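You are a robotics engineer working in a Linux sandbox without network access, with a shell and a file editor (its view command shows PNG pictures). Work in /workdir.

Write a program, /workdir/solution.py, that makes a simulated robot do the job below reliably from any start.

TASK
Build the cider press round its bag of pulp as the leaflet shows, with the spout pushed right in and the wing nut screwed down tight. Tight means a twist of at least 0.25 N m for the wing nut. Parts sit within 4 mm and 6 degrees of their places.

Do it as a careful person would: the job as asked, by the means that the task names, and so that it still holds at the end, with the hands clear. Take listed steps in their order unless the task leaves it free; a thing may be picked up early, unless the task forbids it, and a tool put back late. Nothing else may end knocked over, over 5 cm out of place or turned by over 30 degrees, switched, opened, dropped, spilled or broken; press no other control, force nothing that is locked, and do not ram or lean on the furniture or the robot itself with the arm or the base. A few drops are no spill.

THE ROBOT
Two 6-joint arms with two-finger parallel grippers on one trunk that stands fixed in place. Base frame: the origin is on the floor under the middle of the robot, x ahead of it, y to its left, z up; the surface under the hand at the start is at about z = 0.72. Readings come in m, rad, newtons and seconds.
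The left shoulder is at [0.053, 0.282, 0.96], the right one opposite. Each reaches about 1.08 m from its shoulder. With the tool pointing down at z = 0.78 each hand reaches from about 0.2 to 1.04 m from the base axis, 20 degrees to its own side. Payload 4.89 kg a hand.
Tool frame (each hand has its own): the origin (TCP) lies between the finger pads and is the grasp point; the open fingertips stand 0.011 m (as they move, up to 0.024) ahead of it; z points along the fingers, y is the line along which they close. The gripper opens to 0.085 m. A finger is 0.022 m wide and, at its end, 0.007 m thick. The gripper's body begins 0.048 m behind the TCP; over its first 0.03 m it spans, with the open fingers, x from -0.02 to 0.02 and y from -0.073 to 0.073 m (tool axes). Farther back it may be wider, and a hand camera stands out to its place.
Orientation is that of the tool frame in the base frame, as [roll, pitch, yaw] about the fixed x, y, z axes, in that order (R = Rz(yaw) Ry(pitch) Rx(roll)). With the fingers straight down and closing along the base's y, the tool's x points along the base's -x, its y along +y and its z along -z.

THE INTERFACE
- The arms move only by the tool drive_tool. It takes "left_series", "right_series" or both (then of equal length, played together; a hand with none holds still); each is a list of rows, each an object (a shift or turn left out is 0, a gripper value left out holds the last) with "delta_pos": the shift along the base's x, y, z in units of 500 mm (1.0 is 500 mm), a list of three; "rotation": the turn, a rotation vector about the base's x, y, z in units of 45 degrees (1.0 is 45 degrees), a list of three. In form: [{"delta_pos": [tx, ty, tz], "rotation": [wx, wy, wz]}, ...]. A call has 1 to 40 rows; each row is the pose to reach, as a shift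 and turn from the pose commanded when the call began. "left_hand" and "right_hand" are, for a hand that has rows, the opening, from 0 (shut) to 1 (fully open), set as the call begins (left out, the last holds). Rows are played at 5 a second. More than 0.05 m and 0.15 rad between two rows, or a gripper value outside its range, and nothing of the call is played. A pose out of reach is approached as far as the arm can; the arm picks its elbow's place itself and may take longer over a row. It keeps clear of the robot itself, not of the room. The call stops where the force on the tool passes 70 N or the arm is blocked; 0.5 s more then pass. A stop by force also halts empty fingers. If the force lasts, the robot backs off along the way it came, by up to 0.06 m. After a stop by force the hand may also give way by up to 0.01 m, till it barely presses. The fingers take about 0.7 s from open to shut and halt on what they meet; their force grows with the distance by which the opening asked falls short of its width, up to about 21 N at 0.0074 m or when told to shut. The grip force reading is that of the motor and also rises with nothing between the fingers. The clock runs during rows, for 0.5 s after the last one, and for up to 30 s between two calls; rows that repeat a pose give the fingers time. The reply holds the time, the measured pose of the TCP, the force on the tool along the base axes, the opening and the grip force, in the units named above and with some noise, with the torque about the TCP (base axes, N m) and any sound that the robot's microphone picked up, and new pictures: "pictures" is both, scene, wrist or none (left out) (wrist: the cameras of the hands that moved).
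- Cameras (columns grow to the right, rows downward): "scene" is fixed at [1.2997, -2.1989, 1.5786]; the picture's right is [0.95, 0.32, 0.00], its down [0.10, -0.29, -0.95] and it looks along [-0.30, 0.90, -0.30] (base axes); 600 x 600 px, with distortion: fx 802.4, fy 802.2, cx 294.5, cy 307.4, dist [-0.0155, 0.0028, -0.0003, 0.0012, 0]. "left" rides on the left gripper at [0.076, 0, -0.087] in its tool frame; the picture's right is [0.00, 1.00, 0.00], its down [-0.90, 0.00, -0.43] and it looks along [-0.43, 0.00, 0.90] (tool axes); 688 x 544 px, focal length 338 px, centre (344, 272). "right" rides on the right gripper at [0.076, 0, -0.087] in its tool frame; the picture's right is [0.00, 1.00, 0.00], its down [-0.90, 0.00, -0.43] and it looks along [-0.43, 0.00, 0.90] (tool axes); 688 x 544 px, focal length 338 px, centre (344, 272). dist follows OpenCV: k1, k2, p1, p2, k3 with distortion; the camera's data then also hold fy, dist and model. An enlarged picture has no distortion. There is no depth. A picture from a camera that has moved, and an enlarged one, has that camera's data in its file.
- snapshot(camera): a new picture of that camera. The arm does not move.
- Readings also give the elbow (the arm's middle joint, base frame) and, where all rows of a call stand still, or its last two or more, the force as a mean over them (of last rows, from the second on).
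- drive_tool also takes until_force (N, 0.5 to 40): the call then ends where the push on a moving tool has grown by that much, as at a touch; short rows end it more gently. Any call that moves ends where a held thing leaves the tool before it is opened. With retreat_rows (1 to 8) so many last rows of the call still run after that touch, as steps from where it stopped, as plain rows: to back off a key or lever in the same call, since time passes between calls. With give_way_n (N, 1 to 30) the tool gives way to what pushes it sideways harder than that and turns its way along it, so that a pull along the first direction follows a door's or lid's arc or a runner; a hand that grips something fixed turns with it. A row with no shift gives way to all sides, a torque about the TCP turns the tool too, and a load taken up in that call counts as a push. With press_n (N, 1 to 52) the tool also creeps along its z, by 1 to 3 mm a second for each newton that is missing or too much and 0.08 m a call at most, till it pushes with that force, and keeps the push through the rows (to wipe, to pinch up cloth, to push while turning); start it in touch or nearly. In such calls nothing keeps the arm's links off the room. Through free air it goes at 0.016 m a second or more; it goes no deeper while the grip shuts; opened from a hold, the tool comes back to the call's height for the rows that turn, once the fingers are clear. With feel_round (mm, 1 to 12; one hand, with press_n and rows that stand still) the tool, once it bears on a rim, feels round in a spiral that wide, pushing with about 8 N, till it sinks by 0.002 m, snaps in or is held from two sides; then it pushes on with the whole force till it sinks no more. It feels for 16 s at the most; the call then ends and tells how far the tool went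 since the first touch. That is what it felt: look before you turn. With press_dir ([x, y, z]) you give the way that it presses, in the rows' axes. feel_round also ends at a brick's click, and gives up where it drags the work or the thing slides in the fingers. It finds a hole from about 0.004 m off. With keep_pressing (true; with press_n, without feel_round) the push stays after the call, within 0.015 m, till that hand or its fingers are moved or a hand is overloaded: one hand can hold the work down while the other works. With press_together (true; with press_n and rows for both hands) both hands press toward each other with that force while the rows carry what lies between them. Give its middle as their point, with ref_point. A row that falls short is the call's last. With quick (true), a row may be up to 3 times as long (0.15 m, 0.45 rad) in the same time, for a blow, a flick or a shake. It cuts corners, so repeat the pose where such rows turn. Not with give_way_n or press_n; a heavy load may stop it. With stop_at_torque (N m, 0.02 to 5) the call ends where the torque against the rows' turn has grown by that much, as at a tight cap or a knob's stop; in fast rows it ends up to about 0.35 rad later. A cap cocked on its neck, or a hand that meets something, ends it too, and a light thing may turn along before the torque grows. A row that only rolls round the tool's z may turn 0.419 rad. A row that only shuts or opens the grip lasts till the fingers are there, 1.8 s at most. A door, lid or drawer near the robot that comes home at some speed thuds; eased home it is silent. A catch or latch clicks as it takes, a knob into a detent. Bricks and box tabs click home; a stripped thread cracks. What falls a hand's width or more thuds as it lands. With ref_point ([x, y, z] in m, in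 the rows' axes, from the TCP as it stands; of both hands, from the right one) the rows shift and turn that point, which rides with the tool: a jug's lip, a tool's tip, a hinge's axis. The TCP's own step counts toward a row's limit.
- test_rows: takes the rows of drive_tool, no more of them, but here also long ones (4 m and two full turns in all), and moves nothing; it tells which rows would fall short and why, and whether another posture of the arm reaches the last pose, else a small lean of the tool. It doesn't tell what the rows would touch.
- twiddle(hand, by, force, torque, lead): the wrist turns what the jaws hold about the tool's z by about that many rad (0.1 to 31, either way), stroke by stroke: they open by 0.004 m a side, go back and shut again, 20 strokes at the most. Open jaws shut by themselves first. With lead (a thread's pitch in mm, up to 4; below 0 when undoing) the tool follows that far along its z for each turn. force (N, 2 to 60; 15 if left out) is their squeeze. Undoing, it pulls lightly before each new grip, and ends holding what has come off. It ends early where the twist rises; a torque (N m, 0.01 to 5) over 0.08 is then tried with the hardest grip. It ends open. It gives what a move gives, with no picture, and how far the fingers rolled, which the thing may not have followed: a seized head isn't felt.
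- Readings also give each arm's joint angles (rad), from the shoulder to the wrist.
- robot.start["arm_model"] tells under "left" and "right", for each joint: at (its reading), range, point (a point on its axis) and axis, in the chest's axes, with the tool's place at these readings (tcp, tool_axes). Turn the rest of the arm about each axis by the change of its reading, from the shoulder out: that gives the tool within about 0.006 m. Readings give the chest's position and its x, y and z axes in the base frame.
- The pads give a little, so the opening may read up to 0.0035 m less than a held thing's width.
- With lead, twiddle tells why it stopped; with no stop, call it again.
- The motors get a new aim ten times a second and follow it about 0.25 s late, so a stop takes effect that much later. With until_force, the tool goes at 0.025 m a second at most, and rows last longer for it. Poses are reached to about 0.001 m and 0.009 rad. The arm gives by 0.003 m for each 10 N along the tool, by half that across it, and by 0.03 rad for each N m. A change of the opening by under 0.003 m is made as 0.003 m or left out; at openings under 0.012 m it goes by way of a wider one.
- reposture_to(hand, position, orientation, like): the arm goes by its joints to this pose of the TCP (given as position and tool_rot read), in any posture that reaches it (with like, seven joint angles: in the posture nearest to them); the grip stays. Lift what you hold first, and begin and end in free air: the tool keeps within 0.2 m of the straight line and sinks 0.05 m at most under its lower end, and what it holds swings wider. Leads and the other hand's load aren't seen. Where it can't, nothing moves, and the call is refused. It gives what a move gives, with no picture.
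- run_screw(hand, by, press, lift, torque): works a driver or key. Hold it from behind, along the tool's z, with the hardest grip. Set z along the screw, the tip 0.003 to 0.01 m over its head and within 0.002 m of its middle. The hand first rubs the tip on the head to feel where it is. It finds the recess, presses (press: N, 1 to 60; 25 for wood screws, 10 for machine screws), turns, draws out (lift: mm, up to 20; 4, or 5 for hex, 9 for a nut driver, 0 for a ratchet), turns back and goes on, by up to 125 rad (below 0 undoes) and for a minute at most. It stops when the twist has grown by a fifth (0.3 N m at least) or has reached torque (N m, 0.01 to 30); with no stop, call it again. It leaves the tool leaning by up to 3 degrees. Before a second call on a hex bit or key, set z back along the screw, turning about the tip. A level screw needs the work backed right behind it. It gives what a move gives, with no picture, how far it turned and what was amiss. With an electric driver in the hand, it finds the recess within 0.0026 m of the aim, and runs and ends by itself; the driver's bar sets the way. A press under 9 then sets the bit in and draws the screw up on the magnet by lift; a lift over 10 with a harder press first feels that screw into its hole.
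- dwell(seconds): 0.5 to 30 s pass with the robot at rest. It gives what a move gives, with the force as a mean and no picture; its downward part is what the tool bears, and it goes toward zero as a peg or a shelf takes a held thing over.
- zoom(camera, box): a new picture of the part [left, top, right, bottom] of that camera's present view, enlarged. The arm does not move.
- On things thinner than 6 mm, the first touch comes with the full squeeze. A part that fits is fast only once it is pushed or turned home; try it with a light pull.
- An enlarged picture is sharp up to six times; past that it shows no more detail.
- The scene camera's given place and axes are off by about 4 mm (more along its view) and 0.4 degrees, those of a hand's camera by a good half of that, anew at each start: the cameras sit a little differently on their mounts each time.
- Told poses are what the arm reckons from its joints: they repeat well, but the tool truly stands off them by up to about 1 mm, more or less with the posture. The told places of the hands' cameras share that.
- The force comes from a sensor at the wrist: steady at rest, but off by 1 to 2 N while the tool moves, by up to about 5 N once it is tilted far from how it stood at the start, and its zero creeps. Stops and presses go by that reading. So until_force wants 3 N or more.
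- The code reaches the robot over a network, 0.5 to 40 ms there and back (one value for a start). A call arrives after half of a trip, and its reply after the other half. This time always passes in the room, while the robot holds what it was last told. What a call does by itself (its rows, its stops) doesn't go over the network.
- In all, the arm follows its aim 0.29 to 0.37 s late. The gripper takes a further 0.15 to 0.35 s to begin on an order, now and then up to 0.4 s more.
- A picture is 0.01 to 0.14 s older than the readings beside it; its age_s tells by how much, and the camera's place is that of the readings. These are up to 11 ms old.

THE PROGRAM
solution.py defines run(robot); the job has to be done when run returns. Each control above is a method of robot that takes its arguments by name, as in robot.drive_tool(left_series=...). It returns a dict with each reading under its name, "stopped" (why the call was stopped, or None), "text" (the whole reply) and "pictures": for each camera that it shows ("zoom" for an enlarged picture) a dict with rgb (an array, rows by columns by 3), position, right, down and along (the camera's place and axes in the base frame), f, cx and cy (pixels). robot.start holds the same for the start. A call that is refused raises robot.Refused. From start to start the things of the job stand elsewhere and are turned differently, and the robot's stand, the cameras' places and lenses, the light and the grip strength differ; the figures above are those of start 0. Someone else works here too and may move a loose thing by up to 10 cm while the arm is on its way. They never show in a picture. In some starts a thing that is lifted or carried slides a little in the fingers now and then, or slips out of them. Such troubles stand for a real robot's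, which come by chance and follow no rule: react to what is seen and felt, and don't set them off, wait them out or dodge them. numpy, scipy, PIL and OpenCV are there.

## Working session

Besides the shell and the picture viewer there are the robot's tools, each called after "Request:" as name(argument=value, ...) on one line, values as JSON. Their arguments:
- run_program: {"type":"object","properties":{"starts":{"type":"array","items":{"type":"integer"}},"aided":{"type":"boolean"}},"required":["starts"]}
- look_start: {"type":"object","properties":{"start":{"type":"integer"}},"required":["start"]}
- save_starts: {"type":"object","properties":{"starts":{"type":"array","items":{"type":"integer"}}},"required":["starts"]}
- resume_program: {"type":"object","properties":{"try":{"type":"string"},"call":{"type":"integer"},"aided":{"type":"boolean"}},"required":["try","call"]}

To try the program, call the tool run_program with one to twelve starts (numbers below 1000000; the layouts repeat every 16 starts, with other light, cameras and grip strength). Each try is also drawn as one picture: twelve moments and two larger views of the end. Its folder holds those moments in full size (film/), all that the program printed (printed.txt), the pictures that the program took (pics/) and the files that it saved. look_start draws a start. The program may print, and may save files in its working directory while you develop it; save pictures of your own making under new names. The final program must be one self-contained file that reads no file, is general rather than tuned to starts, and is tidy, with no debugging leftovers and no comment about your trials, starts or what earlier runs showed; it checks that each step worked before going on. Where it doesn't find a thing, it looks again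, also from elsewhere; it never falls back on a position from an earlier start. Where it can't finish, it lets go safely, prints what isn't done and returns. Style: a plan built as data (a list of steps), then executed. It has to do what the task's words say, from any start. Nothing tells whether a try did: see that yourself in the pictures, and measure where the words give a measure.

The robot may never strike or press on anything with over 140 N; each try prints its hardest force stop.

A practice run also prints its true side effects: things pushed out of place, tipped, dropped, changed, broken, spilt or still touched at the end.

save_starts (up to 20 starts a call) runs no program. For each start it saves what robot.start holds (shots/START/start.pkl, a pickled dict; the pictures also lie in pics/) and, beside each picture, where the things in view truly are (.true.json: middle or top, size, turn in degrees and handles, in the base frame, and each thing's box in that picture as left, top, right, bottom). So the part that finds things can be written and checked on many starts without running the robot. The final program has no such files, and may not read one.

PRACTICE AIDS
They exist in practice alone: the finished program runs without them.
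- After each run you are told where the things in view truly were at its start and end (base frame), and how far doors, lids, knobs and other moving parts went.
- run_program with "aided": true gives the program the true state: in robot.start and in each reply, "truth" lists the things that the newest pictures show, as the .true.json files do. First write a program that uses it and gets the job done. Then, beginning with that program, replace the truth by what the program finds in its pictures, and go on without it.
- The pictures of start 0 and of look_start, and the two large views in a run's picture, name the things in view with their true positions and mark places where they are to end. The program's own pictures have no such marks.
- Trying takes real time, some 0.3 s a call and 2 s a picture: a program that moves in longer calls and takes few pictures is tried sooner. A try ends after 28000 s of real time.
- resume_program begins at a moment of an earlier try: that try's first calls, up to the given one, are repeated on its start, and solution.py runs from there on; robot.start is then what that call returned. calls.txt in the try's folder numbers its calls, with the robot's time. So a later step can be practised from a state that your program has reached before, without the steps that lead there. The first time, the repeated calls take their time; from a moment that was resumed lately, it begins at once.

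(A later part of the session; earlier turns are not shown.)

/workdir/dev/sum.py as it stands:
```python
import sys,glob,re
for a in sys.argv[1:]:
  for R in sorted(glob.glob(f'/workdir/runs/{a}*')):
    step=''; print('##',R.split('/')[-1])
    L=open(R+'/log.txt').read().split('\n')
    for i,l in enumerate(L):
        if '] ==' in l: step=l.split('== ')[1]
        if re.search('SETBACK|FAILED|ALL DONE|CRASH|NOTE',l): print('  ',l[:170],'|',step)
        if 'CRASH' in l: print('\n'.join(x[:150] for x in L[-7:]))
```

```bash
cd /workdir && python dev/sum.py 022 && grep -n "spot\|slots\|SETBACK" runs/022_start24/log.txt | cut -c1-200 | head -70
```

```text
## 022_start21
   [533] ALL DONE | take the hands clear
## 022_start22
   [509] ALL DONE | take the hands clear
## 022_start24
   [68] SETBACK the rack could not be found  | find the parts
   [112] SETBACK the rack could not be found  | find the parts
   [154] SETBACK the rack could not be found  | find the parts
   [189] SETBACK only 11 staves were found  | find the parts
   [231] SETBACK the rack could not be found  | find the parts
   [231] FAILED find the parts | find the parts
## 022_start28
   [355] SETBACK the plate does not go into its place  | slip the plate on the spindle
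   [552] ALL DONE | take the hands clear
## 022_start29
   [13] SETBACK the pan is not where it was  | calibrate the right camera
   [54] SETBACK only 13 staves were found  | find the parts
   [69] SETBACK the left hand did not get where it was sent (stopped in row 13 (left hand): the force on the tool passed its limit at 70 N (the readings are from after the s | find the parts
   [539] ALL DONE | take the hands clear
## 022_start30
   [531] ALL DONE | take the hands clear
## 022_start31
   [58] NOTE room 0.9677 right [0.0, 0.0, 0.0, 0.0, 0.0, -150.0] | push the spout into its socket
   [133] SETBACK the stave slipped from the right hand  | stand stave 3 in its pocket
   [191] SETBACK the stave slipped from the right hand  | stand stave 5 in its pocket
   [578] ALL DONE | take the hands clear
5:[8] spot pan right 0.7416 0.9917 0.8333 0.6445 [523.3, -130.3, 720.0, -0.0, -0.0, 204.7]
21:[34] spot rack right 0.6422 0.1219 0.375 0.3125 [519.0, -405.0, 719.5, -0.0, -0.0, -297.5]
22:[35] spot rack right 0.4574 0.2269 0.55 0.35 [998.3, 174.5, 719.5, -0.0, 0.0, -884.6]
23:[36] spot rack right 0.4573 0.1312 0.35 0.375 [529.5, -371.1, 719.5, -0.0, 0.0, 2843.9]
24:[37] spot rack right 0.6422 0.2 0.4 0.5 [517.9, -408.8, 719.5, -0.0, -0.0, -297.6]
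25:[38] spot rack right 0.4574 0.2025 0.6 0.225 [997.4, 173.9, 719.5, 0.0, -0.0, -897.5]
26:[39] spot rack right 0.4573 0.1208 0.3333 0.325 [529.4, -371.2, 719.5, -0.0, 0.0, 2843.9]
27:[43] spot rack left 0.7313 0.5133 0.6417 0.7875 [489.2, 157.0, 719.5, -0.0, -0.0, 501.8]
28:[44] spot rack left 0.3625 0.0825 0.275 0.2875 [929.8, 605.1, 719.5, 0.0, 0.0, 2246.6]
29:[45] spot rack left 0.3337 0.0562 0.45 0.0875 [895.1, 571.7, 719.5, -0.0, 0.0, -804.9]
30:[49] spot rack right 0.5667 0.2688 0.5 0.5125 [517.9, -407.8, 719.5, -0.0, -0.0, -297.7]
31:[50] spot rack right 0.3808 0.0948 0.5833 0.125 [953.6, 347.3, 719.5, 0.0, 0.0, -619.1]
32:[51] spot rack right 0.3513 0.1706 0.525 0.2125 [936.3, 383.9, 719.5, -0.0, 0.0, -839.6]
33:[54] spot rack right 0.4716 0.24 0.6 0.4 [531.6, -366.2, 719.5, -0.0, 0.0, -297.9]
34:[55] spot rack right 0.3878 0.2 0.5 0.3125 [991.6, 343.5, 719.5, -0.0, -0.0, -812.9]
35:[59] spot rack left 0.3362 0.0844 0.375 0.225 [821.5, 596.6, 719.5, 0.0, 0.0, 2248.6]
36:[60] spot rack left 0.3209 0.06 0.4 0.1375 [757.1, 328.6, 719.5, -0.0, -0.0, -1551.5]
37:[67] spot rack left 0.3521 0.085 0.4 0.1625 [1030.2, 545.2, 719.5, -0.0, -0.0, 1952.2]
38:[68] spot rack left 0.34 0.0675 0.45 0.125 [958.1, 629.6, 719.5, 0.0, -0.0, -865.7]
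39:[68] SETBACK the rack could not be found 
41:[76] spot rack right 0.766 0.1 0.2667 0.375 [517.7, -408.7, 719.5, -0.0, 0.0, 2843.7]
42:[77] spot rack right 0.4786 0.2125 0.5 0.4 [994.3, 163.4, 719.5, -0.0, 0.0, -852.6]
43:[78] spot rack right 0.3661 0.0544 0.15 0.3625 [968.9, 215.2, 719.5, 0.0, 0.0, 2500.4]
44:[79] spot rack right 0.766 0.2333 0.4667 0.5 [517.7, -408.7, 719.5, 0.0, 0.0, 2844.0]
45:[80] spot rack right 0.4786 0.2188 0.5 0.4125 [994.3, 163.3, 719.5, -0.0, 0.0, -852.7]
46:[81] spot rack right 0.3661 0.0544 0.15 0.3625 [968.8, 215.1, 719.5, 0.0, 0.0, 2500.7]
47:[85] spot rack left 0.737 0.4812 0.6417 0.7375 [489.1, 157.0, 719.5, -0.0, 0.0, 501.9]
48:[86] spot rack left 0.3669 0.0791 0.275 0.275 [932.8, 607.9, 719.5, -0.0, -0.0, 2248.2]
49:[87] spot rack left 0.3271 0.0562 0.45 0.1125 [886.1, 564.0, 719.5, 0.0, 0.0, 2386.4]
50:[91] spot rack right 0.5673 0.1444 0.35 0.4125 [518.2, -407.6, 719.5, -0.0, -0.0, -297.9]
51:[92] spot rack right 0.4206 0.21 0.6 0.3 [483.3, -397.0, 719.5, -0.0, -0.0, -299.0]
52:[93] spot rack right 0.4091 0.1312 0.5833 0.2 [949.7, 346.1, 719.5, -0.0, -0.0, 2447.8]
53:[96] spot rack right 0.6539 0.2475 0.6 0.4125 [523.1, -394.6, 719.5, 0.0, -0.0, -297.7]
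54:[97] spot rack right 0.367 0.1547 0.4583 0.275 [989.2, 340.3, 719.5, -0.0, -0.0, 2328.7]
55:[101] spot rack left 0.3366 0.05 0.4 0.1125 [757.4, 329.2, 719.5, -0.0, -0.0, 1546.1]
56:[102] spot rack left 0.3243 0.0938 0.375 0.225 [817.9, 593.7, 719.5, -0.0, -0.0, 2247.6]
57:[106] spot rack right 0.3307 0.1069 0.45 0.1875 [1033.1, 26.7, 719.5, 0.0, -0.0, 2429.3]
58:[110] spot rack left 0.3179 0.1069 0.45 0.175 [906.5, 583.1, 719.5, -0.0, 0.0, -880.0]
59:[111] spot rack left 0.3137 0.1856 0.45 0.375 [958.3, 625.7, 719.5, 0.0, -0.0, -865.0]
60:[112] spot rack left 0.301 0.1021 0.4083 0.2 [980.2, 578.9, 719.5, 0.0, -0.0, -996.5]
61:[112] SETBACK the rack could not be found 
63:[120] spot rack right 0.5433 0.2917 0.6667 0.325 [509.5, -406.3, 719.5, 0.0, 0.0, 2845.0]
64:[121] spot rack right 0.4706 0.2188 0.5 0.3875 [994.1, 163.3, 719.5, 0.0, 0.0, 2288.6]
65:[122] spot rack right 0.5433 0.25 0.6667 0.325 [509.6, -406.2, 719.5, 0.0, -0.0, 2845.4]
66:[123] spot rack right 0.4706 0.2312 0.5 0.375 [997.1, 166.1, 719.5, 0.0, -0.0, 2292.2]
67:[127] spot rack left 0.7095 0.4973 0.6417 0.75 [489.3, 156.7, 719.5, -0.0, -0.0, 501.5]
68:[128] spot rack left 0.3925 0.0141 0.375 0.0375 [936.2, 597.8, 719.5, -0.0, 0.0, 2398.6]
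69:[129] spot rack left 0.3788 0.0255 0.2917 0.0875 [966.5, 568.9, 719.5, -0.0, 0.0, -1000.8]
70:[130] spot rack left 0.3496 0.0375 0.375 0.1 [894.7, 571.8, 719.5, 0.0, -0.0, -755.1]
71:[134] spot rack right 0.5583 0.3125 0.5 0.6125 [518.4, -407.8, 719.5, -0.0, 0.0, 2843.6]
72:[135] spot rack right 0.4067 0.1042 0.4167 0.2 [956.2, 351.9, 719.5, 0.0, 0.0, 2399.8]
73:[136] spot rack right 0.3196 0.03 0.3 0.0875 [540.1, -342.8, 719.5, -0.0, -0.0, -2134.2]
74:[139] spot rack right 0.4486 0.175 0.4667 0.375 [531.3, -367.3, 719.5, -0.0, -0.0, -298.0]
75:[140] spot rack right 0.3872 0.125 0.4167 0.2625 [989.0, 338.5, 719.5, -0.0, 0.0, 2331.9]
76:[144] spot rack left 0.3449 0.1031 0.375 0.2375 [823.0, 597.8, 719.5, -0.0, -0.0, 2247.7]
77:[145] spot rack left 0.338 0.08 0.4 0.1875 [756.6, 329.6, 719.5, 0.0, 0.0, -1571.4]
78:[149] spot rack right 0.3698 0.125 0.5 0.2 [1031.4, 59.1, 719.5, -0.0, -0.0, -636.9]
79:[153] spot rack left 0.3282 0.06 0.4 0.1125 [909.3, 588.1, 719.5, 0.0, -0.0, -829.8]
80:[154] spot rack left 0.3134 0.1969 0.45 0.4125 [957.2, 625.2, 719.5, 0.0, -0.0, -865.5]
81:[154] SETBACK the rack could not be found 
83:[162] spot rack right 0.6778 0.3225 0.6 0.5375 [518.0, -408.8, 719.5, -0.0, -0.0, -297.4]
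84:[163] spot rack right 0.4738 0.225 0.5 0.3875 [999.4, 168.2, 719.5, 0.0, 0.0, 2288.8]
85:[164] spot rack right 0.441 0.2 0.5333 0.375 [530.7, -367.5, 719.5, -0.0, -0.0, -297.6]
86:[165] spot rack right 0.6778 0.185 0.4 0.45 [518.0, -408.8, 719.5, -0.0, -0.0, -297.4]
87:[166] spot rack right 0.4738 0.2375 0.5 0.4375 [1000.3, 169.0, 719.5, -0.0, -0.0, 2289.2]
88:[167] spot rack right 0.441 0.135 0.4 0.325 [529.5, -371.4, 719.5, -0.0, -0.0, -297.3]
89:[171] spot rack left 0.7365 0.5133 0.6417 0.775 [489.4, 156.8, 719.5, -0.0, 0.0, 501.5]
90:[172] spot rack left 0.3814 0.0067 0.2667 0.025 [938.7, 604.1, 719.5, -0.0, 0.0, -788.5]
91:[173] spot rack left 0.3654 0.0204 0.2333 0.05 [965.3, 564.9, 719.5, 0.0, -0.0, -1002.0]
92:[174] spot rack left 0.3432 0.0469 0.375 0.1125 [895.6, 572.9, 719.5, 0.0, -0.0, 2349.7]
```

```bash
cd /workdir && sed -n '/== find the parts/,/== push the spout/p' runs/022_start29/log.txt | cut -c1-200; grep -n "70 N" runs/022_start29/trace.txt | cut -c1-400
```

```text
[38] == find the parts
[42] spot rack right 0.645 0.3427 0.5833 0.5625 [597.2, -505.8, 719.7, 0.0, 0.0, 3138.2]
[43] spot rack right 0.3694 0.1517 0.4667 0.3 [1028.1, 152.6, 719.7, -0.0, -0.0, -903.4]
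[44] spot rack right 0.3322 0.0938 0.4167 0.15 [995.1, 192.5, 719.7, -0.0, -0.0, 2326.4]
[48] spot rack left 0.7714 0.6084 0.825 0.6375 [563.9, 124.2, 719.7, -0.0, 0.0, -267.5]
[51] slots [0.09, 0.05, 0.04, 0.0, 0.0, 0.0, 0.02]
[51] slots [0.98, 0.91, 0.79, 0.8, 1.0, 0.93, 1.0]
[54] slots [0.88, 0.8, 0.8, 0.84, 0.46, 0.39, 0.45]
[54] slots [0.04, 0.11, 0.16, 0.02, 0.02, 0.04, 0.05]
[54] SETBACK only 13 staves were found 
[59] view pan right 0.9 [1.5, 0.0, 0.0, -0.0, -0.0, 2.7]
[62] spot rack right 0.7102 0.3529 0.6417 0.55 [597.1, -505.9, 719.7, -0.0, 0.0, -3.1]
[63] spot rack right 0.3755 0.148 0.4083 0.3625 [1005.8, 127.6, 719.7, 0.0, 0.0, 2237.7]
[64] spot rack right 0.3396 0.1306 0.55 0.1875 [1020.1, 216.0, 719.7, 0.0, -0.0, -819.7]
[68] spot rack left 0.7661 0.3938 0.5 0.675 [562.3, 124.6, 719.7, -0.0, 0.0, -267.5]
[69] SETBACK the left hand did not get where it was sent (stopped in row 13 (left hand): the force on the tool passed its limit at 70 N (the readings are from after the stop); the commanded pose is no
[73] view pan right 0.9083 [0.0, -0.4, 0.0, -0.0, -0.0, -0.2]
[76] spot rack right 0.6282 0.3573 0.5833 0.6 [597.0, -506.0, 719.7, -0.0, 0.0, 3138.8]
[77] spot rack right 0.3587 0.1517 0.4667 0.3125 [1011.8, 133.3, 719.7, -0.0, 0.0, -903.4]
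[78] spot rack right 0.3319 0.0825 0.55 0.125 [1024.4, 220.6, 719.7, -0.0, -0.0, 2318.7]
[82] spot rack left 0.7221 0.6325 0.7333 0.7875 [563.6, 124.4, 719.7, -0.0, -0.0, -267.4]
[85] slots [0.05, 0.07, 0.05, 0.02, 0.04, 0.0, 0.02]
[85] slots [1.0, 0.88, 0.89, 0.82, 0.98, 0.91, 1.0]
[88] slots [0.84, 0.79, 0.8, 0.79, 0.96, 0.93, 0.89]
[88] slots [0.04, 0.12, 0.11, 0.04, 0.02, 0.05, 0.0]
[92] spot hoop right 0.9313 0.975 1.0 0.8625 [804.3, -551.4, 719.7, 0.0, -0.0, -2812.5]
[93] spot plate right 0.6583 0.8805 0.9167 0.9474 [824.3, 211.5, 719.7, -0.0, -0.0, -89.8]
[94] spot wing nut right 0.7145 0.625 0.6667 0.85 [891.9, -147.0, 719.7, -0.0, 0.0, -1109.4]
[95] spot block right 0.8519 0.9375 1.0 0.8875 [893.7, -270.3, 719.7, -0.0, -0.0, 15.9]
[96] spot washer right 0.907 1.0 1.0 1.0 [762.1, -393.9, 719.7, -0.0, -0.0, 14.5]
[97] spot spout right 0.715 1.0 1.0 1.0 [791.2, 28.2, 719.7, 0.0, 0.0, -2402.9]
[97] == push the spout into its socket
36:[69] t 141.7 left [0.3843, 0.5366, 1.2006] [-3.136, 0.009, -3.14] w 0.0852 F [-2.4, -2.73, 4.27] M [0.09, 0.01, -0.02] {} stopped in row 13 (left hand): the force on the tool passed its limit at 70 N (the readings are from after the stop); the commanded pose is now the measured one ['stops so far: 1, the hardest at 70 N']
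37:[70] t 142.8 left [0.3845, 0.5366, 1.2006] [-3.136, 0.009, -3.138] w 0.0852 F [-0.12, -1.19, 0.14] M [0.07, 0.02, 0.0] {} None ['stops so far: 1, the hardest at 70 N']
38:[71] t 144.8 right [0.3802, -0.5462, 1.1991] [-3.139, -0.002, -3.138] w 0.0852 F [-0.7, -0.92, -0.17] M [0.1, -0.22, 0.0] {} None ['stops so far: 1, the hardest at 70 N']
39:[72] t 148.5 right [0.704, -0.2349, 1.0391] [-3.14, 0.098, -2.854] w 0.0852 F [-0.2, 0.14, 0.26] M [0.05, -0.11, 0.0] {'right_hand': 1.0} None ['stops so far: 1, the hardest at 70 N']
40:[74] t 151.3 right [0.5796, -0.3301, 1.2192] [-3.14, -0.002, -3.138] w 0.0852 F [-0.97, -0.97, 0.09] M [0.16, -0.05, 0.0] {'right_hand': 1.0} None ['stops so far: 1, the hardest at 70 N']
41:[79] t 158.6 right [0.3796, -0.5456, 1.1994] [-3.14, -0.002, -3.138] w 0.0852 F [-0.96, -1.32, -0.2] M [0.09, -0.03, 0.02] {} None ['stops so far: 1, the hardest at 70 N']
42:[80] t 161.9 left [0.5806, 0.2002, 1.2194] [-3.138, -0.003, -3.138] w 0.0852 F [-0.05, -0.98, 0.35] M [0.07, -0.05, 0.0] {'left_hand': 1.0} None ['stops so far: 1, the hardest at 70 N']
43:[83] t 167.8 left [0.3823, 0.5388, 1.1996] [3.122, -0.009, 3.121] w 0.0828 F [8.58, -19.65, 0.23] M [0.94, 0.47, -0.67] {} None ['stops so far: 1, the hardest at 70 N']
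44:[84] t 171.4 right [0.5967, -0.5065, 1.0489] [3.141, -0.004, -3.138] w 0.0852 F [-0.84, -1.04, -0.12] M [0.16, -0.16, 0.01] {'right_hand': 1.0} None ['stops so far: 1, the hardest at 70 N']
45:[86] t 174.7 right [0.3796, -0.546, 1.1999] [3.141, -0.004, -3.138] w 0.0852 F [-1.83, -0.26, -0.15] M [0.03, -0.15, 0.01] {} None ['stops so far: 1, the hardest at 70 N']
46:[87] t 178.6 left [0.5639, 0.1243, 1.0495] [-3.138, 0.002, -3.14] w 0.0852 F [0.4, -0.68, -0.18] M [-0.03, 0.01, 0.01] {'left_hand': 1.0} None ['stops so far: 1, the hardest at 70 N']
47:[89] t 183.1 left [0.3819, 0.5387, 1.1975] [3.138, -0.004, 3.126] w 0.0821 F [7.24, -20.4, -4.7] M [0.56, 0.13, -0.5] {} None ['stops so far: 1, the hardest at 70 N']
48:[90] t 186.0 right [0.5803, -0.3296, 1.2191] [3.141, -0.004, -3.136] w 0.0852 F [-0.44, -0.29, 0.09] M [0.14, -0.14, -0.02] {'right_hand': 1.0} None ['stops so far: 1, the hardest at 70 N']
49:[98] t 197.6 right [0.7981, 0.0351, 0.8162] [-3.14, -0.002, -2.402] w 0.0379 F [-0.6, -0.9, -0.1] M [0.13, -0.09, 0.0] {'right_hand': 0.44705882352941173} None ['stops so far: 1, the hardest at 70 N']
50:[100] t 198.9 right [0.7986, 0.0349, 0.7864] [-3.14, -0.002, -2.402] w 0.0379 F [-1.0, -0.3, -0.5] M [0.05, -0.14, 0.01] {} None ['stops so far: 1, the hardest at 70 N']
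51:[101] t 201.8 right [0.7983, 0.0358, 0.746] [-3.14, -0.002, -2.402] w 0.0379 F [-1.0, -0.6, -0.1] M [0.11, -0.11, 0.01] {'until_force': 6} None ['stops so far: 1, the hardest at 70 N']
52:[102] t 203.4 right [0.7985, 0.0353, 0.7465] [3.134, 0.002, -2.402] w 0.024 F [-1.0, -0.31, 0.6] M [0.1, -0.15, 0.01] {'right_hand': 0.0} None ['stops so far: 1, the hardest at 70 N']
53:[103] t 205.3 right [0.7983, 0.0354, 0.7757] [3.134, 0.0, -2.402] w 0.024 F [-0.4, -1.1, -1.3] M [0.16, -0.05, -0.01] {} None ['stops so far: 1, the hardest at 70 N']
54:[104] t 211.9 right [0.3797, -0.5466, 1.1999] [-3.14, 0.003, -3.138] w 0.024 F [-1.31, -1.19, -0.71] M [0.08, -0.12, 0.01] {} None ['stops so far: 1, the hardest at 70 N']
55:[105] t 217.4 left [0.6906, -0.2026, 1.0388] [-3.138, 0.203, 2.361] w 0.0852 F [-0.21, -0.7, 0.22] M [0.06, -0.07, 0.02] {'left_hand': 1.0} None ['stops so far: 1, the hardest at 70 N']
56:[107] t 225.0 left [0.5786, -0.2298, 0.8381] [2.842, -0.096, 0.054] w 0.0 F [0.2, -0.5, -0.2] M [0.07, 0.0, 0.0] {'left_hand': 0.0} None ['stops so far: 1, the hardest at 70 N']
57:[108] t 231.5 right [0.902, -0.1893, 0.8287] [-3.137, 0.003, -2.916] w 0.024 F [-0.7, -0.6, -0.6] M [0.08, -0.1, 0.01] {} None ['stops so far: 1, the hardest at 70 N']
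58:[109] t 234.2 left [0.5777, -0.2306, 0.7996] [2.842, -0.096, 0.054] w 0.0 F [-0.1, -0.2, -0.3] M [0.01, -0.04, 0.02] {'until_force': 5} None ['stops so far: 1, the hardest at 70 N']
59:[110] t 238.4 left [0.5919, -0.227, 0.7995] [2.842, -0.096, 0.054] w 0.0 F [-0.7, -0.4, -0.2] M [0.07, -0.03, 0.01] {'until_force': 4} stopped in row 19 (left hand): the force on the tool changed by as much as was asked; the commanded pose now lies on the row's line, as far along as the tool got ['stops so far: 1, the hardest at 70 N']
60:[112] t 239.9 right [0.9026, -0.1886, 0.797] [3.14, -0.005, -2.917] w 0.024 F [0.3, -1.1, -0.9] M [0.16, 0.02, 0.01] {} None ['stops so far: 1, the hardest at 70 N']
61:[115] t 241.6 right [0.9037, -0.1881, 0.7979] [3.14, -0.005, -2.917] w 0.024 F [-0.4, -1.3, -1.2] M [0.19, -0.07, -0.01] {} None ['stops so far: 1, the hardest at 70 N']
62:[116] t 244.9 right [0.8926, -0.1907, 0.7979] [3.14, 0.005, -2.917] w 0.024 F [4.0, 1.6, -3.1] M [0.09, -0.36, -0.03] {'until_force': 8} None ['stops so far: 1, the hardest at 70 N']
63:[117] t 251.6 right [0.863, -0.1988, 0.7976] [-3.14, 0.016, -2.918] w 0.024 F [1.8, -2.4, -2.7] M [0.04, -0.16, 0.06] {'until_force': 26} stopped in row 30 (right hand): the force on the tool changed by as much as was asked; the commanded pose now lies on the row's line, as far along as the tool got ['stops so far: 1, the hardest at 70 N']
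64:[118] t 252.9 right [0.8626, -0.1979, 0.7979] [3.14, 0.0, -2.916] w 0.036 F [0.29, -1.61, -1.11] M [0.18, -0.12, 0.02] {'right_hand': 0.4235294117647059} None ['stops so far: 1, the hardest at 70 N']
65:[119] t 254.4 right [0.8629, -0.1976, 0.868] [3.14, 0.0, -2.916] w 0.036 F [-0.9, -1.0, -1.1] M [0.12, -0.15, -0.01] {} None ['stops so far: 1, the hardest at 70 N']
66:[121] t 256.1 left [0.5703, -0.2324, 0.8782] [2.843, -0.084, 0.049] w 0.0 F [0.7, -0.3, -0.4] M [0.02, 0.07, -0.04] {} None ['stops so far: 1, the hardest at 70 N']
67:[122] t 262.3 left [0.3953, 0.4839, 1.1795] [3.115, -0.005, 2.893] w 0.0 F [0.0, -0.5, 0.5] M [0.09, -0.01, -0.01] {} None ['stops so far: 1, the hardest at 70 N']
68:[123] t 263.8 left [0.38, 0.546, 1.2] [3.14, 0.002, 3.137] w 0.0 F [-0.48, -0.4, 0.93] M [0.15, -0.07, -0.02] {} None ['stops so far: 1, the hardest at 70 N']
69:[124] t 266.9 right [0.6965, -0.2386, 1.0399] [-3.142, 0.101, -2.864] w 0.0852 F [-1.03, -0.16, 0.1] M [-0.05, 0.0, -0.01] {'right_hand': 1.0} None ['stops so far: 1, the hardest at 70 N']
70:[126] t 272.2 right [0.5518, 0.1875, 0.9297] [-3.14, -0.002, -1.847] w 0.0305 F [-0.8, -0.9, 0.3] M [0.13, -0.11, 0.03] {'right_hand': 0.3529411764705882} None ['stops so far: 1, the hardest at 70 N']
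71:[128] t 273.5 right [0.5536, 0.1875, 0.9005] [-3.14, 0.0, -1.831] w 0.0305 F [-0.5, -0.5, 0.3] M [0.07, -0.08, 0.01] {} None ['stops so far: 1, the hardest at 70 N']
72:[129] t 276.4 right [0.5526, 0.1878, 0.8603] [-3.14, -0.002, -1.84] w 0.0305 F [-1.3, -0.4, 0.4] M [0.06, -0.18, 0.02] {'until_force': 6} None ['stops so far: 1, the hardest at 70 N']
73:[130] t 277.6 right [0.5526, 0.1878, 0.8603] [-3.14, -0.002, -1.84] w 0.0101 F [-1.03, -0.53, 0.52] M [0.07, -0.18, 0.03] {'right_hand': 0.0} None ['stops so far: 1, the hardest at 70 N']
74:[131] t 279.5 right [0.5529, 0.1879, 0.8902] [-3.14, -0.002, -1.84] w 0.0101 F [-0.5, -0.9, -0.7] M [0.12, -0.09, -0.01] {} None ['stops so far: 1, the hardest at 70 N']
75:[132] t 286.3 right [0.7793, -0.2016, 1.0469] [3.138, 0.009, 2.025] w 0.0101 F [0.0, -0.1, -0.2] M [0.01, -0.01, 0.02] {} None ['stops so far: 1, the hardest at 70 N']
76:[135] t 287.6 right [0.7787, -0.2008, 1.0467] [3.14, 0.0, 2.016] w 0.0101 F [-0.7, -0.9, -0.3] M [0.12, -0.12, 0.01] {} None ['stops so far: 1, the hardest at 70 N']
77:[136] t 293.1 right [0.7785, -0.2014, 0.9299] [3.14, 0.0, 2.016] w 0.0101 F [-1.3, 0.0, -0.3] M [-0.02, -0.18, 0.02] {'until_force': 5.0} None ['stops so far: 1, the hardest at 70 N']
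78:[137] t 297.9 right [0.7787, -0.2009, 0.9041] [3.138, 0.0, 2.016] w 0.0101 F [-1.0, -0.8, 0.8] M [0.14, -0.17, 0.01] {'until_force': 5.0} stopped in row 21 (right hand): the force on the tool changed by as much as was asked; the commanded pose now lies on the row's line, as far along as the tool got ['stops so far: 1, the hardest at 70 N']
79:[138] t 299.2 right [0.7788, -0.2009, 0.9042] [-3.136, 0.0, 2.016] w 0.0216 F [-1.17, -0.78, -0.39] M [0.14, -0.16, 0.01] {'right_hand': 0.2588235294117647} None ['stops so far: 1, the hardest at 70 N']
80:[139] t 300.7 right [0.7785, -0.2011, 0.9745] [-3.136, 0.0, 2.016] w 0.0216 F [-1.3, -0.6, -0.6] M [0.1, -0.19, 0.0] {} None ['stops so far: 1, the hardest at 70 N']
81:[141] t 306.7 right [0.5979, 0.1444, 0.9296] [3.136, -0.005, -1.84] w 0.0295 F [-0.6, -0.8, -0.6] M [0.1, -0.08, 0.02] {'right_hand': 0.3529411764705882} None ['stops so far: 1, the hardest at 70 N']
82:[143] t 308.0 right [0.5999, 0.1455, 0.9006] [-3.14, 0.0, -1.84] w 0.0295 F [0.1, -0.8, -0.9] M [0.13, 0.01, 0.0] {} None ['stops so far: 1, the hardest at 70 N']
83:[144] t 310.9 right [0.5998, 0.1448, 0.8602] [-3.14, 0.0, -1.831] w 0.0295 F [-1.0, -0.8, 0.0] M [0.1, -0.15, 0.02] {'until_force': 6} None ['stops so far: 1, the hardest at 70 N']
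84:[145] t 312.4 right [0.5998, 0.1448, 0.8603] [-3.14, 0.0, -1.831] w 0.0101 F [-0.94, -0.85, -0.03] M [0.1, -0.1, 0.02] {'right_hand': 0.0} None ['stops so far: 1, the hardest at 70 N']
85:[146] t 314.3 right [0.5996, 0.1448, 0.8903] [-3.14, 0.0, -1.831] w 0.0101 F [-0.9, -0.8, -1.2] M [0.11, -0.1, 0.01] {} None ['stops so far: 1, the hardest at 70 N']
86:[147] t 320.5 right [0.7588, -0.1761, 1.0475] [-3.138, 0.003, 2.465] w 0.0101 F [-0.1, -1.0, -0.5] M [0.14, -0.02, 0.02] {} None ['stops so far: 1, the hardest at 70 N']
87:[150] t 321.8 right [0.7582, -0.175, 1.0463] [-3.142, -0.005, 2.464] w 0.0101 F [-0.8, -1.0, -0.3] M [0.15, -0.12, 0.0] {} None ['stops so far: 1, the hardest at 70 N']
88:[151] t 327.3 right [0.7583, -0.1749, 0.9295] [-3.142, -0.004, 2.464] w 0.0101 F [-0.9, -1.0, 0.1] M [0.15, -0.12, 0.02] {'until_force': 5.0} None ['stops so far: 1, the hardest at 70 N']
89:[152] t 331.9 right [0.7581, -0.1747, 0.9041] [-3.142, -0.004, 2.464] w 0.0101 F [-0.8, -1.0, 0.6] M [0.12, -0.09, 0.0] {'until_force': 5.0} stopped in row 21 (right hand): the force on the tool changed by as much as was asked; the commanded pose now lies on the row's line, as far along as the tool got ['stops so far: 1, the hardest at 70 N']
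90:[153] t 333.2 right [0.7581, -0.1747, 0.9041] [-3.142, -0.004, 2.464] w 0.0216 F [-0.76, -0.92, -0.04] M [0.13, -0.09, 0.0] {'right_hand': 0.2588235294117647} None ['stops so far: 1, the hardest at 70 N']
91:[154] t 334.7 right [0.7575, -0.1754, 0.9741] [-3.142, -0.004, 2.464] w 0.0216 F [-0.8, -1.3, -1.0] M [0.18, -0.12, -0.01] {} None ['stops so far: 1, the hardest at 70 N']
92:[156] t 340.1 right [0.568, 0.0331, 0.9305] [3.138, 0.002, -1.838] w 0.0295 F [-1.3, -0.4, 0.1] M [0.07, -0.18, 0.01] {'right_hand': 0.3529411764705882} None ['stops so far: 1, the hardest at 70 N']
93:[158] t 341.4 right [0.5692, 0.0334, 0.8998] [3.138, 0.002, -1.838] w 0.0295 F [-1.4, 0.0, -0.1] M [0.01, -0.18, 0.02] {} None ['stops so far: 1, the hardest at 70 N']
94:[159] t 344.0 right [0.5691, 0.0335, 0.8603] [-3.14, -0.005, -1.838] w 0.0295 F [-0.2, -0.7, -0.6] M [0.12, -0.03, 0.02] {'until_force': 6} None ['stops so far: 1, the hardest at 70 N']
95:[160] t 345.5 right [0.5691, 0.0335, 0.8603] [-3.14, -0.005, -1.838] w 0.0101 F [-0.34, -0.5, -0.54] M [0.04, -0.03, 0.01] {'right_hand': 0.0} None ['stops so far: 1, the hardest at 70 N']
96:[161] t 347.4 right [0.5693, 0.0336, 0.8909] [-3.14, -0.005, -1.838] w 0.0101 F [-0.7, -0.5, -1.0] M [0.08, -0.1, -0.02] {} None ['stops so far: 1, the hardest at 70 N']
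97:[162] t 353.0 right [0.7283, -0.1615, 1.0463] [-3.14, 0.002, 2.918] w 0.0101 F [-0.9, -1.3, 0.0] M [0.19, -0.13, 0.01] {} None ['stops so far: 1, the hardest at 70 N']
98:[165] t 354.4 right [0.7292, -0.1609, 1.0473] [3.142, -0.01, 2.916] w 0.0101 F [-1.1, -1.0, -0.5] M [0.13, -0.18, 0.01] {} None ['stops so far: 1, the hardest at 70 N']
99:[166] t 359.8 right [0.7291, -0.1611, 0.9301] [3.142, -0.01, 2.916] w 0.0101 F [-0.8, -0.8, -0.4] M [0.12, -0.12, 0.01] {'until_force': 5.0} None ['stops so far: 1, the hardest at 70 N']
100:[167] t 364.6 right [0.7289, -0.1608, 0.9045] [3.142, -0.01, 2.916] w 0.0101 F [-1.3, -0.4, 0.6] M [0.05, -0.22, 0.01] {'until_force': 5.0} stopped in row 21 (right hand): the force on the tool changed by as much as was asked; the commanded pose now lies on the row's line, as far along as the tool got ['stops so far: 1, the hardest at 70 N']
< truncated lines 98-318 >
...0.05, -0.01] {'right_hand': 0.588235294117647} None ['stops so far: 1, the hardest at 70 N']
322:[457] t 995.1 right [0.7122, -0.2342, 1.0192] [3.138, 0.007, -1.414] w 0.0511 F [-0.9, -1.6, -0.7] M [0.21, -0.14, 0.01] {'right_hand': 0.588235294117647} None ['stops so far: 1, the hardest at 70 N']
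323:[459] t 996.4 right [0.7122, -0.2341, 1.0192] [3.14, -0.002, -1.407] w 0.0511 F [-0.7, -1.2, -0.4] M [0.16, -0.12, 0.02] {} None ['stops so far: 1, the hardest at 70 N']
324:[460] t 999.1 right [0.7124, -0.234, 0.9786] [3.14, -0.002, -1.407] w 0.0511 F [-0.7, -1.4, -0.6] M [0.19, -0.1, 0.01] {'until_force': 6} None ['stops so far: 1, the hardest at 70 N']
325:[461] t 1000.6 right [0.7117, -0.2341, 0.9785] [3.14, 0.0, -1.405] w 0.036 F [-1.62, -1.62, 0.09] M [0.12, 0.18, 0.01] {'right_hand': 0.0} None ['stops so far: 1, the hardest at 70 N']
326:[462] t 1005.9 right [0.7114, -0.233, 0.9778] [3.142, -0.005, 2.019] w 0.036 F [-6.2, -0.8, 5.5] M [0.15, -0.03, 0.04] {'press_n': 5, 'stop_at_torque': 0.22} None ['stops so far: 1, the hardest at 70 N']
327:[463] t 1006.9 right [0.7115, -0.2329, 0.9777] [-3.142, -0.005, 1.76] w 0.036 F [-3.1, 1.4, 5.4] M [0.03, -0.03, 0.04] {'press_n': 5, 'stop_at_torque': 0.22} None ['stops so far: 1, the hardest at 70 N']
328:[464] t 1008.6 right [0.7115, -0.2329, 0.9777] [-3.142, -0.005, 1.758] w 0.0485 F [-1.01, -0.73, -0.31] M [0.11, -0.12, 0.0] {'right_hand': 0.5647058823529412} None ['stops so far: 1, the hardest at 70 N']
329:[465] t 1009.9 right [0.7119, -0.2344, 1.0149] [-3.142, -0.005, 1.758] w 0.0485 F [-1.1, -1.6, -0.8] M [0.2, -0.16, -0.01] {} None ['stops so far: 1, the hardest at 70 N']
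330:[466] t 1015.5 right [0.712, -0.2339, 1.0313] [-3.141, 0.002, -1.632] w 0.0511 F [-1.0, -1.5, -0.7] M [0.2, -0.15, -0.01] {'right_hand': 0.588235294117647} None ['stops so far: 1, the hardest at 70 N']
331:[467] t 1017.0 right [0.7121, -0.234, 1.0188] [-3.141, 0.002, -1.381] w 0.0511 F [-0.4, -1.3, -0.2] M [0.16, -0.08, 0.01] {'right_hand': 0.588235294117647} None ['stops so far: 1, the hardest at 70 N']
332:[469] t 1018.3 right [0.7123, -0.2339, 1.0178] [-3.141, 0.002, -1.391] w 0.0511 F [-0.6, -1.1, -0.2] M [0.13, -0.11, 0.0] {} None ['stops so far: 1, the hardest at 70 N']
333:[470] t 1021.2 right [0.7116, -0.2344, 0.9773] [3.14, 0.002, -1.389] w 0.0511 F [-0.7, -1.2, -0.4] M [0.13, -0.12, 0.01] {'until_force': 6} None ['stops so far: 1, the hardest at 70 N']
334:[471] t 1023.3 right [0.7114, -0.2344, 0.9773] [3.14, 0.002, -1.389] w 0.036 F [-1.31, -1.38, -0.44] M [0.13, -0.1, 0.02] {'right_hand': 0.0} None ['stops so far: 1, the hardest at 70 N']
335:[472] t 1028.6 right [0.7111, -0.233, 0.9764] [3.14, -0.002, 2.031] w 0.036 F [-2.2, 1.1, 5.5] M [0.13, 0.03, 0.04] {'press_n': 5, 'stop_at_torque': 0.22} None ['stops so far: 1, the hardest at 70 N']
336:[473] t 1029.7 right [0.7113, -0.2329, 0.9763] [3.14, -0.002, 1.776] w 0.036 F [-2.4, 2.0, 3.7] M [-0.01, -0.07, 0.04] {'press_n': 5, 'stop_at_torque': 0.22} None ['stops so far: 1, the hardest at 70 N']
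337:[474] t 1031.4 right [0.7113, -0.2329, 0.9763] [3.14, -0.002, 1.775] w 0.0485 F [-0.88, -0.3, -0.17] M [0.03, -0.09, 0.0] {'right_hand': 0.5647058823529412} None ['stops so far: 1, the hardest at 70 N']
338:[475] t 1032.7 right [0.7116, -0.2336, 1.0145] [3.14, -0.002, 1.775] w 0.0485 F [-0.9, -1.3, -0.8] M [0.18, -0.13, -0.01] {} None ['stops so far: 1, the hardest at 70 N']
339:[476] t 1038.2 right [0.7117, -0.2342, 1.0305] [-3.138, 0.002, -1.622] w 0.0511 F [-1.8, -2.2, -0.7] M [0.3, -0.26, 0.01] {'right_hand': 0.588235294117647} None ['stops so far: 1, the hardest at 70 N']
340:[477] t 1039.7 right [0.7119, -0.234, 1.017] [-3.138, 0.002, -1.37] w 0.0511 F [-1.0, -0.8, -0.8] M [0.1, -0.14, 0.01] {'right_hand': 0.588235294117647} None ['stops so far: 1, the hardest at 70 N']
341:[479] t 1041.1 right [0.7122, -0.2348, 1.017] [-3.138, 0.002, -1.37] w 0.0511 F [-1.0, -1.0, -0.6] M [0.14, -0.15, 0.01] {} None ['stops so far: 1, the hardest at 70 N']
342:[480] t 1043.9 right [0.7123, -0.2349, 0.9766] [-3.138, 0.002, -1.37] w 0.0511 F [-0.5, -1.4, -0.4] M [0.19, -0.07, 0.01] {'until_force': 6} None ['stops so far: 1, the hardest at 70 N']
343:[481] t 1045.9 right [0.7117, -0.235, 0.9766] [-3.14, 0.002, -1.363] w 0.036 F [-1.16, -1.88, -0.35] M [0.26, -0.04, 0.03] {'right_hand': 0.0} None ['stops so far: 1, the hardest at 70 N']
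344:[482] t 1051.2 right [0.7109, -0.2321, 0.9758] [3.142, -0.002, 2.06] w 0.036 F [-3.2, 3.6, 4.0] M [0.16, -0.04, 0.05] {'press_n': 5, 'stop_at_torque': 0.22} None ['stops so far: 1, the hardest at 70 N']
345:[483] t 1052.5 right [0.7114, -0.232, 0.9757] [-3.142, -0.002, 1.668] w 0.036 F [-2.5, 1.0, 4.8] M [0.13, -0.03, 0.05] {'press_n': 5, 'stop_at_torque': 0.22} None ['stops so far: 1, the hardest at 70 N']
346:[484] t 1054.2 right [0.7114, -0.232, 0.9757] [-3.142, -0.002, 1.666] w 0.0485 F [-0.54, -1.21, -1.17] M [0.17, -0.07, 0.02] {'right_hand': 0.5647058823529412} None ['stops so far: 1, the hardest at 70 N']
347:[485] t 1055.4 right [0.7117, -0.2337, 1.0133] [-3.142, -0.002, 1.666] w 0.0485 F [-1.3, -1.0, 0.1] M [0.12, -0.21, 0.0] {} None ['stops so far: 1, the hardest at 70 N']
348:[486] t 1061.0 right [0.7119, -0.2337, 1.0304] [3.14, 0.004, -1.724] w 0.0511 F [-1.2, -1.1, -0.7] M [0.14, -0.2, 0.0] {'right_hand': 0.588235294117647} None ['stops so far: 1, the hardest at 70 N']
349:[487] t 1062.5 right [0.7121, -0.2338, 1.0164] [3.14, 0.003, -1.47] w 0.0511 F [-0.7, -1.2, -0.4] M [0.15, -0.09, 0.01] {'right_hand': 0.588235294117647} None ['stops so far: 1, the hardest at 70 N']
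350:[489] t 1063.8 right [0.7121, -0.2337, 1.0165] [-3.14, -0.005, -1.48] w 0.0511 F [-1.6, -1.2, -0.2] M [0.16, -0.23, 0.02] {} None ['stops so far: 1, the hardest at 70 N']
351:[490] t 1066.5 right [0.7116, -0.2342, 0.9763] [3.142, -0.005, -1.48] w 0.0511 F [-1.0, -1.0, -0.2] M [0.12, -0.14, 0.02] {'until_force': 6} None ['stops so far: 1, the hardest at 70 N']
352:[491] t 1068.4 right [0.7115, -0.2343, 0.9763] [3.142, -0.005, -1.48] w 0.036 F [-1.36, -0.95, 0.02] M [0.11, -0.1, 0.02] {'right_hand': 0.0} None ['stops so far: 1, the hardest at 70 N']
353:[492] t 1073.7 right [0.7112, -0.2328, 0.9753] [-3.142, -0.002, 1.95] w 0.036 F [-2.9, 0.6, 3.6] M [0.12, -0.16, 0.04] {'press_n': 5, 'stop_at_torque': 0.22} None ['stops so far: 1, the hardest at 70 N']
354:[493] t 1074.8 right [0.7114, -0.2328, 0.9752] [3.141, -0.003, 1.69] w 0.036 F [-2.8, 0.5, 3.4] M [0.16, -0.11, 0.05] {'press_n': 5, 'stop_at_torque': 0.22} None ['stops so far: 1, the hardest at 70 N']
355:[494] t 1076.7 right [0.7114, -0.2328, 0.9752] [3.141, -0.003, 1.688] w 0.0485 F [-1.09, -1.07, -0.64] M [0.15, -0.14, 0.01] {'right_hand': 0.5647058823529412} None ['stops so far: 1, the hardest at 70 N']
356:[495] t 1078.0 right [0.7113, -0.2341, 1.0127] [3.141, -0.003, 1.688] w 0.0485 F [-1.1, -1.1, -0.6] M [0.14, -0.17, -0.01] {} None ['stops so far: 1, the hardest at 70 N']
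357:[496] t 1083.5 right [0.7122, -0.2342, 1.0309] [3.142, 0.002, -1.702] w 0.0511 F [-0.8, -1.2, 0.2] M [0.15, -0.12, 0.01] {'right_hand': 0.588235294117647} None ['stops so far: 1, the hardest at 70 N']
358:[497] t 1085.0 right [0.7122, -0.2343, 1.015] [3.142, 0.002, -1.454] w 0.0511 F [-0.7, -1.6, -0.8] M [0.23, -0.1, 0.0] {'right_hand': 0.588235294117647} None ['stops so far: 1, the hardest at 70 N']
359:[499] t 1086.3 right [0.7122, -0.2344, 1.0149] [3.142, 0.001, -1.48] w 0.0511 F [-1.4, -1.5, -0.2] M [0.19, -0.21, 0.01] {} None ['stops so far: 1, the hardest at 70 N']
360:[500] t 1089.0 right [0.712, -0.2344, 0.975] [3.14, 0.001, -1.48] w 0.0511 F [-0.7, -1.8, 0.1] M [0.24, -0.11, 0.01] {'until_force': 6} None ['stops so far: 1, the hardest at 70 N']
361:[501] t 1091.1 right [0.7116, -0.2345, 0.9752] [3.14, 0.001, -1.48] w 0.036 F [-2.18, -2.01, 0.74] M [0.26, -0.07, 0.0] {'right_hand': 0.0} None ['stops so far: 1, the hardest at 70 N']
362:[502] t 1096.4 right [0.7113, -0.2329, 0.9741] [3.14, -0.002, 1.946] w 0.036 F [-4.3, 1.0, 6.7] M [0.2, -0.16, 0.04] {'press_n': 5, 'stop_at_torque': 0.22} None ['stops so far: 1, the hardest at 70 N']
363:[503] t 1097.7 right [0.7115, -0.2329, 0.974] [3.142, -0.003, 1.688] w 0.036 F [-4.5, 0.4, 3.7] M [0.34, -0.29, 0.04] {'press_n': 5, 'stop_at_torque': 0.22} None ['stops so far: 1, the hardest at 70 N']
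364:[504] t 1099.4 right [0.7115, -0.2329, 0.974] [3.142, -0.003, 1.688] w 0.0485 F [-1.17, -1.45, -0.07] M [0.21, -0.16, 0.0] {'right_hand': 0.5647058823529412} None ['stops so far: 1, the hardest at 70 N']
365:[505] t 1100.7 right [0.7115, -0.2332, 1.0118] [3.142, -0.003, 1.688] w 0.0485 F [-0.9, -1.4, -1.0] M [0.18, -0.13, -0.02] {} None ['stops so far: 1, the hardest at 70 N']
366:[506] t 1106.3 right [0.7116, -0.2342, 1.031] [-3.14, -0.002, -1.709] w 0.0511 F [-1.3, -1.1, -0.7] M [0.14, -0.19, 0.0] {'right_hand': 0.588235294117647} None ['stops so far: 1, the hardest at 70 N']
367:[507] t 1107.8 right [0.7116, -0.234, 1.0142] [-3.141, 0.002, -1.452] w 0.0511 F [-0.7, -1.3, -0.2] M [0.18, -0.12, 0.01] {'right_hand': 0.588235294117647} None ['stops so far: 1, the hardest at 70 N']
368:[509] t 1109.0 right [0.7116, -0.234, 1.0142] [-3.141, 0.002, -1.428] w 0.0511 F [-0.3, -0.9, -1.2] M [0.11, -0.05, 0.01] {} None ['stops so far: 1, the hardest at 70 N']
369:[510] t 1111.7 right [0.7116, -0.2341, 0.9741] [-3.141, 0.002, -1.428] w 0.0511 F [-0.4, -0.8, -0.4] M [0.11, -0.05, 0.0] {'until_force': 6} None ['stops so far: 1, the hardest at 70 N']
370:[511] t 1113.9 right [0.7115, -0.2342, 0.9742] [3.14, 0.002, -1.428] w 0.036 F [-0.46, -0.98, 0.19] M [0.14, 0.08, 0.0] {'right_hand': 0.0} None ['stops so far: 1, the hardest at 70 N']
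371:[512] t 1122.7 right [0.7111, -0.2331, 0.9731] [-3.141, 0.002, 2.515] w 0.036 F [-3.7, 3.7, 3.1] M [0.14, -0.16, -0.02] {'press_n': 5, 'stop_at_torque': 0.22} None ['stops so far: 1, the hardest at 70 N']
372:[513] t 1126.2 right [0.7115, -0.233, 0.9728] [3.14, -0.003, 1.679] w 0.036 F [-3.3, 2.4, 4.1] M [0.26, 0.06, 0.05] {'press_n': 5, 'stop_at_torque': 0.22} None ['stops so far: 1, the hardest at 70 N']
373:[514] t 1127.8 right [0.7115, -0.2329, 0.9727] [-3.141, -0.003, 1.679] w 0.0485 F [-1.25, -1.58, 0.35] M [0.2, -0.16, 0.01] {'right_hand': 0.5647058823529412} None ['stops so far: 1, the hardest at 70 N']
374:[515] t 1129.1 right [0.7122, -0.2345, 1.0106] [-3.141, -0.003, 1.679] w 0.0485 F [-0.9, -0.7, -1.4] M [0.09, -0.14, -0.01] {} None ['stops so far: 1, the hardest at 70 N']
375:[516] t 1134.7 right [0.7117, -0.2345, 1.0306] [3.14, 0.004, -1.716] w 0.0511 F [-1.6, -1.6, 0.2] M [0.24, -0.23, -0.02] {'right_hand': 0.588235294117647} None ['stops so far: 1, the hardest at 70 N']
376:[517] t 1136.2 right [0.7117, -0.2343, 1.0126] [3.14, 0.003, -1.468] w 0.0511 F [-0.4, -0.9, -0.1] M [0.12, -0.05, 0.0] {'right_hand': 0.588235294117647} None ['stops so far: 1, the hardest at 70 N']
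377:[519] t 1137.5 right [0.7115, -0.2339, 1.0133] [3.14, 0.004, -1.454] w 0.0511 F [-1.0, -1.0, -1.2] M [0.13, -0.15, -0.01] {} None ['stops so far: 1, the hardest at 70 N']
378:[520] t 1140.4 right [0.7117, -0.2339, 0.9732] [3.138, 0.004, -1.454] w 0.0511 F [-1.2, -0.9, -0.6] M [0.1, -0.18, 0.01] {'until_force': 6} None ['stops so far: 1, the hardest at 70 N']
379:[521] t 1142.5 right [0.7116, -0.2339, 0.973] [-3.141, 0.002, -1.454] w 0.036 F [-0.96, -1.0, -0.4] M [0.16, -0.4, -0.01] {'right_hand': 0.0} None ['stops so far: 1, the hardest at 70 N']
380:[522] t 1151.2 right [0.7112, -0.2335, 0.9722] [3.14, 0.0, 2.489] w 0.036 F [-3.0, 1.2, 5.2] M [0.22, -0.22, 0.05] {'press_n': 5, 'stop_at_torque': 0.22} None ['stops so far: 1, the hardest at 70 N']
381:[523] t 1153.3 right [0.7115, -0.2337, 0.9719] [-3.14, -0.003, 2.142] w 0.036 F [-0.2, -1.3, -0.2] M [0.2, -0.09, -0.25] {'press_n': 5, 'stop_at_torque': 0.22} stopped in row 7 (right hand): the torque grew by the amount asked; the commanded pose is now the measured one ['stops so far: 1, the hardest at 70 N']
382:[524] t 1154.6 right [0.7115, -0.2337, 0.9719] [-3.14, -0.004, 2.126] w 0.036 F [-0.89, -1.25, -0.14] M [0.26, -0.39, 0.31] {} None ['stops so far: 1, the hardest at 70 N']
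383:[525] t 1155.9 right [0.7115, -0.2337, 0.9719] [-3.14, -0.004, 2.1] w 0.036 F [-1.02, -1.23, -0.63] M [0.11, 0.03, 0.31] {} None ['stops so far: 1, the hardest at 70 N']
384:[526] t 1157.2 right [0.7114, -0.2337, 0.9719] [-3.14, -0.003, 2.072] w 0.036 F [-1.65, -1.19, -0.33] M [0.22, -0.37, 0.28] {} None ['stops so far: 1, the hardest at 70 N']
385:[527] t 1158.5 right [0.7114, -0.2336, 0.9719] [-3.14, -0.004, 2.038] w 0.036 F [-1.17, -0.76, -0.3] M [0.16, -0.34, 0.25] {} None ['stops so far: 1, the hardest at 70 N']
386:[528] t 1159.8 right [0.7114, -0.2336, 0.9718] [-3.141, -0.004, 2.009] w 0.0355 F [-0.8, -1.1, -0.26] M [0.15, 0.03, 0.18] {} None ['stops so far: 1, the hardest at 70 N']
387:[529] t 1161.0 right [0.7114, -0.2336, 0.9718] [-3.142, -0.003, 1.977] w 0.0355 F [-1.3, -1.12, -0.4] M [0.19, -0.27, 0.17] {} None ['stops so far: 1, the hardest at 70 N']
388:[530] t 1162.3 right [0.7114, -0.2336, 0.9718] [-3.142, -0.004, 1.943] w 0.0355 F [-1.12, -1.53, -0.54] M [0.17, -0.14, 0.09] {} None ['stops so far: 1, the hardest at 70 N']
389:[531] t 1163.6 right [0.7114, -0.2336, 0.9718] [3.141, -0.003, 1.913] w 0.0353 F [-1.45, -1.46, -0.44] M [0.19, -0.11, -0.02] {} None ['stops so far: 1, the hardest at 70 N']
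390:[532] t 1164.9 right [0.7114, -0.2335, 0.9718] [3.141, -0.005, 1.883] w 0.0353 F [-1.19, -0.61, -0.34] M [0.13, -0.17, -0.02] {} None ['stops so far: 1, the hardest at 70 N']
391:[533] t 1166.2 right [0.7114, -0.2336, 0.9719] [-3.141, -0.005, 1.855] w 0.0348 F [-1.2, -1.07, -0.09] M [0.22, -0.53, 0.21] {} None ['stops so far: 1, the hardest at 70 N']
392:[534] t 1167.5 right [0.7114, -0.2336, 0.9719] [-3.142, -0.003, 1.831] w 0.0348 F [-0.9, -1.35, -0.46] M [0.11, -0.03, 0.37] {} None ['stops so far: 1, the hardest at 70 N']
393:[535] t 1168.7 right [0.7114, -0.2336, 0.9718] [-3.141, -0.003, 1.803] w 0.0348 F [-1.24, -1.22, -0.36] M [0.14, -0.26, 0.43] {} None ['stops so far: 1, the hardest at 70 N']
394:[536] t 1170.0 right [0.7114, -0.2336, 0.9719] [3.142, -0.004, 1.794] w 0.0485 F [-1.27, -1.09, -0.4] M [0.09, -0.19, 0.01] {'right_hand': 0.5647058823529412} None ['stops so far: 1, the hardest at 70 N']
395:[537] t 1171.3 right [0.7113, -0.2335, 1.0121] [3.142, -0.004, 1.794] w 0.0485 F [-1.6, -1.7, -0.5] M [0.24, -0.22, 0.0] {} None ['stops so far: 1, the hardest at 70 N']
396:[538] t 1175.3 right [0.3801, -0.5462, 1.2001] [3.14, 0.002, 3.138] w 0.0485 F [-1.84, -1.32, -0.68] M [0.11, -0.16, -0.01] {} None ['stops so far: 1, the hardest at 70 N']
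397:[539] t 1176.8 left [0.3799, 0.544, 1.1998] [3.129, 0.0, -3.14] w 0.0581 F [-0.12, 0.02, -0.89] M [0.04, -0.04, -0.01] {} None ['stops so far: 1, the hardest at 70 N']
```

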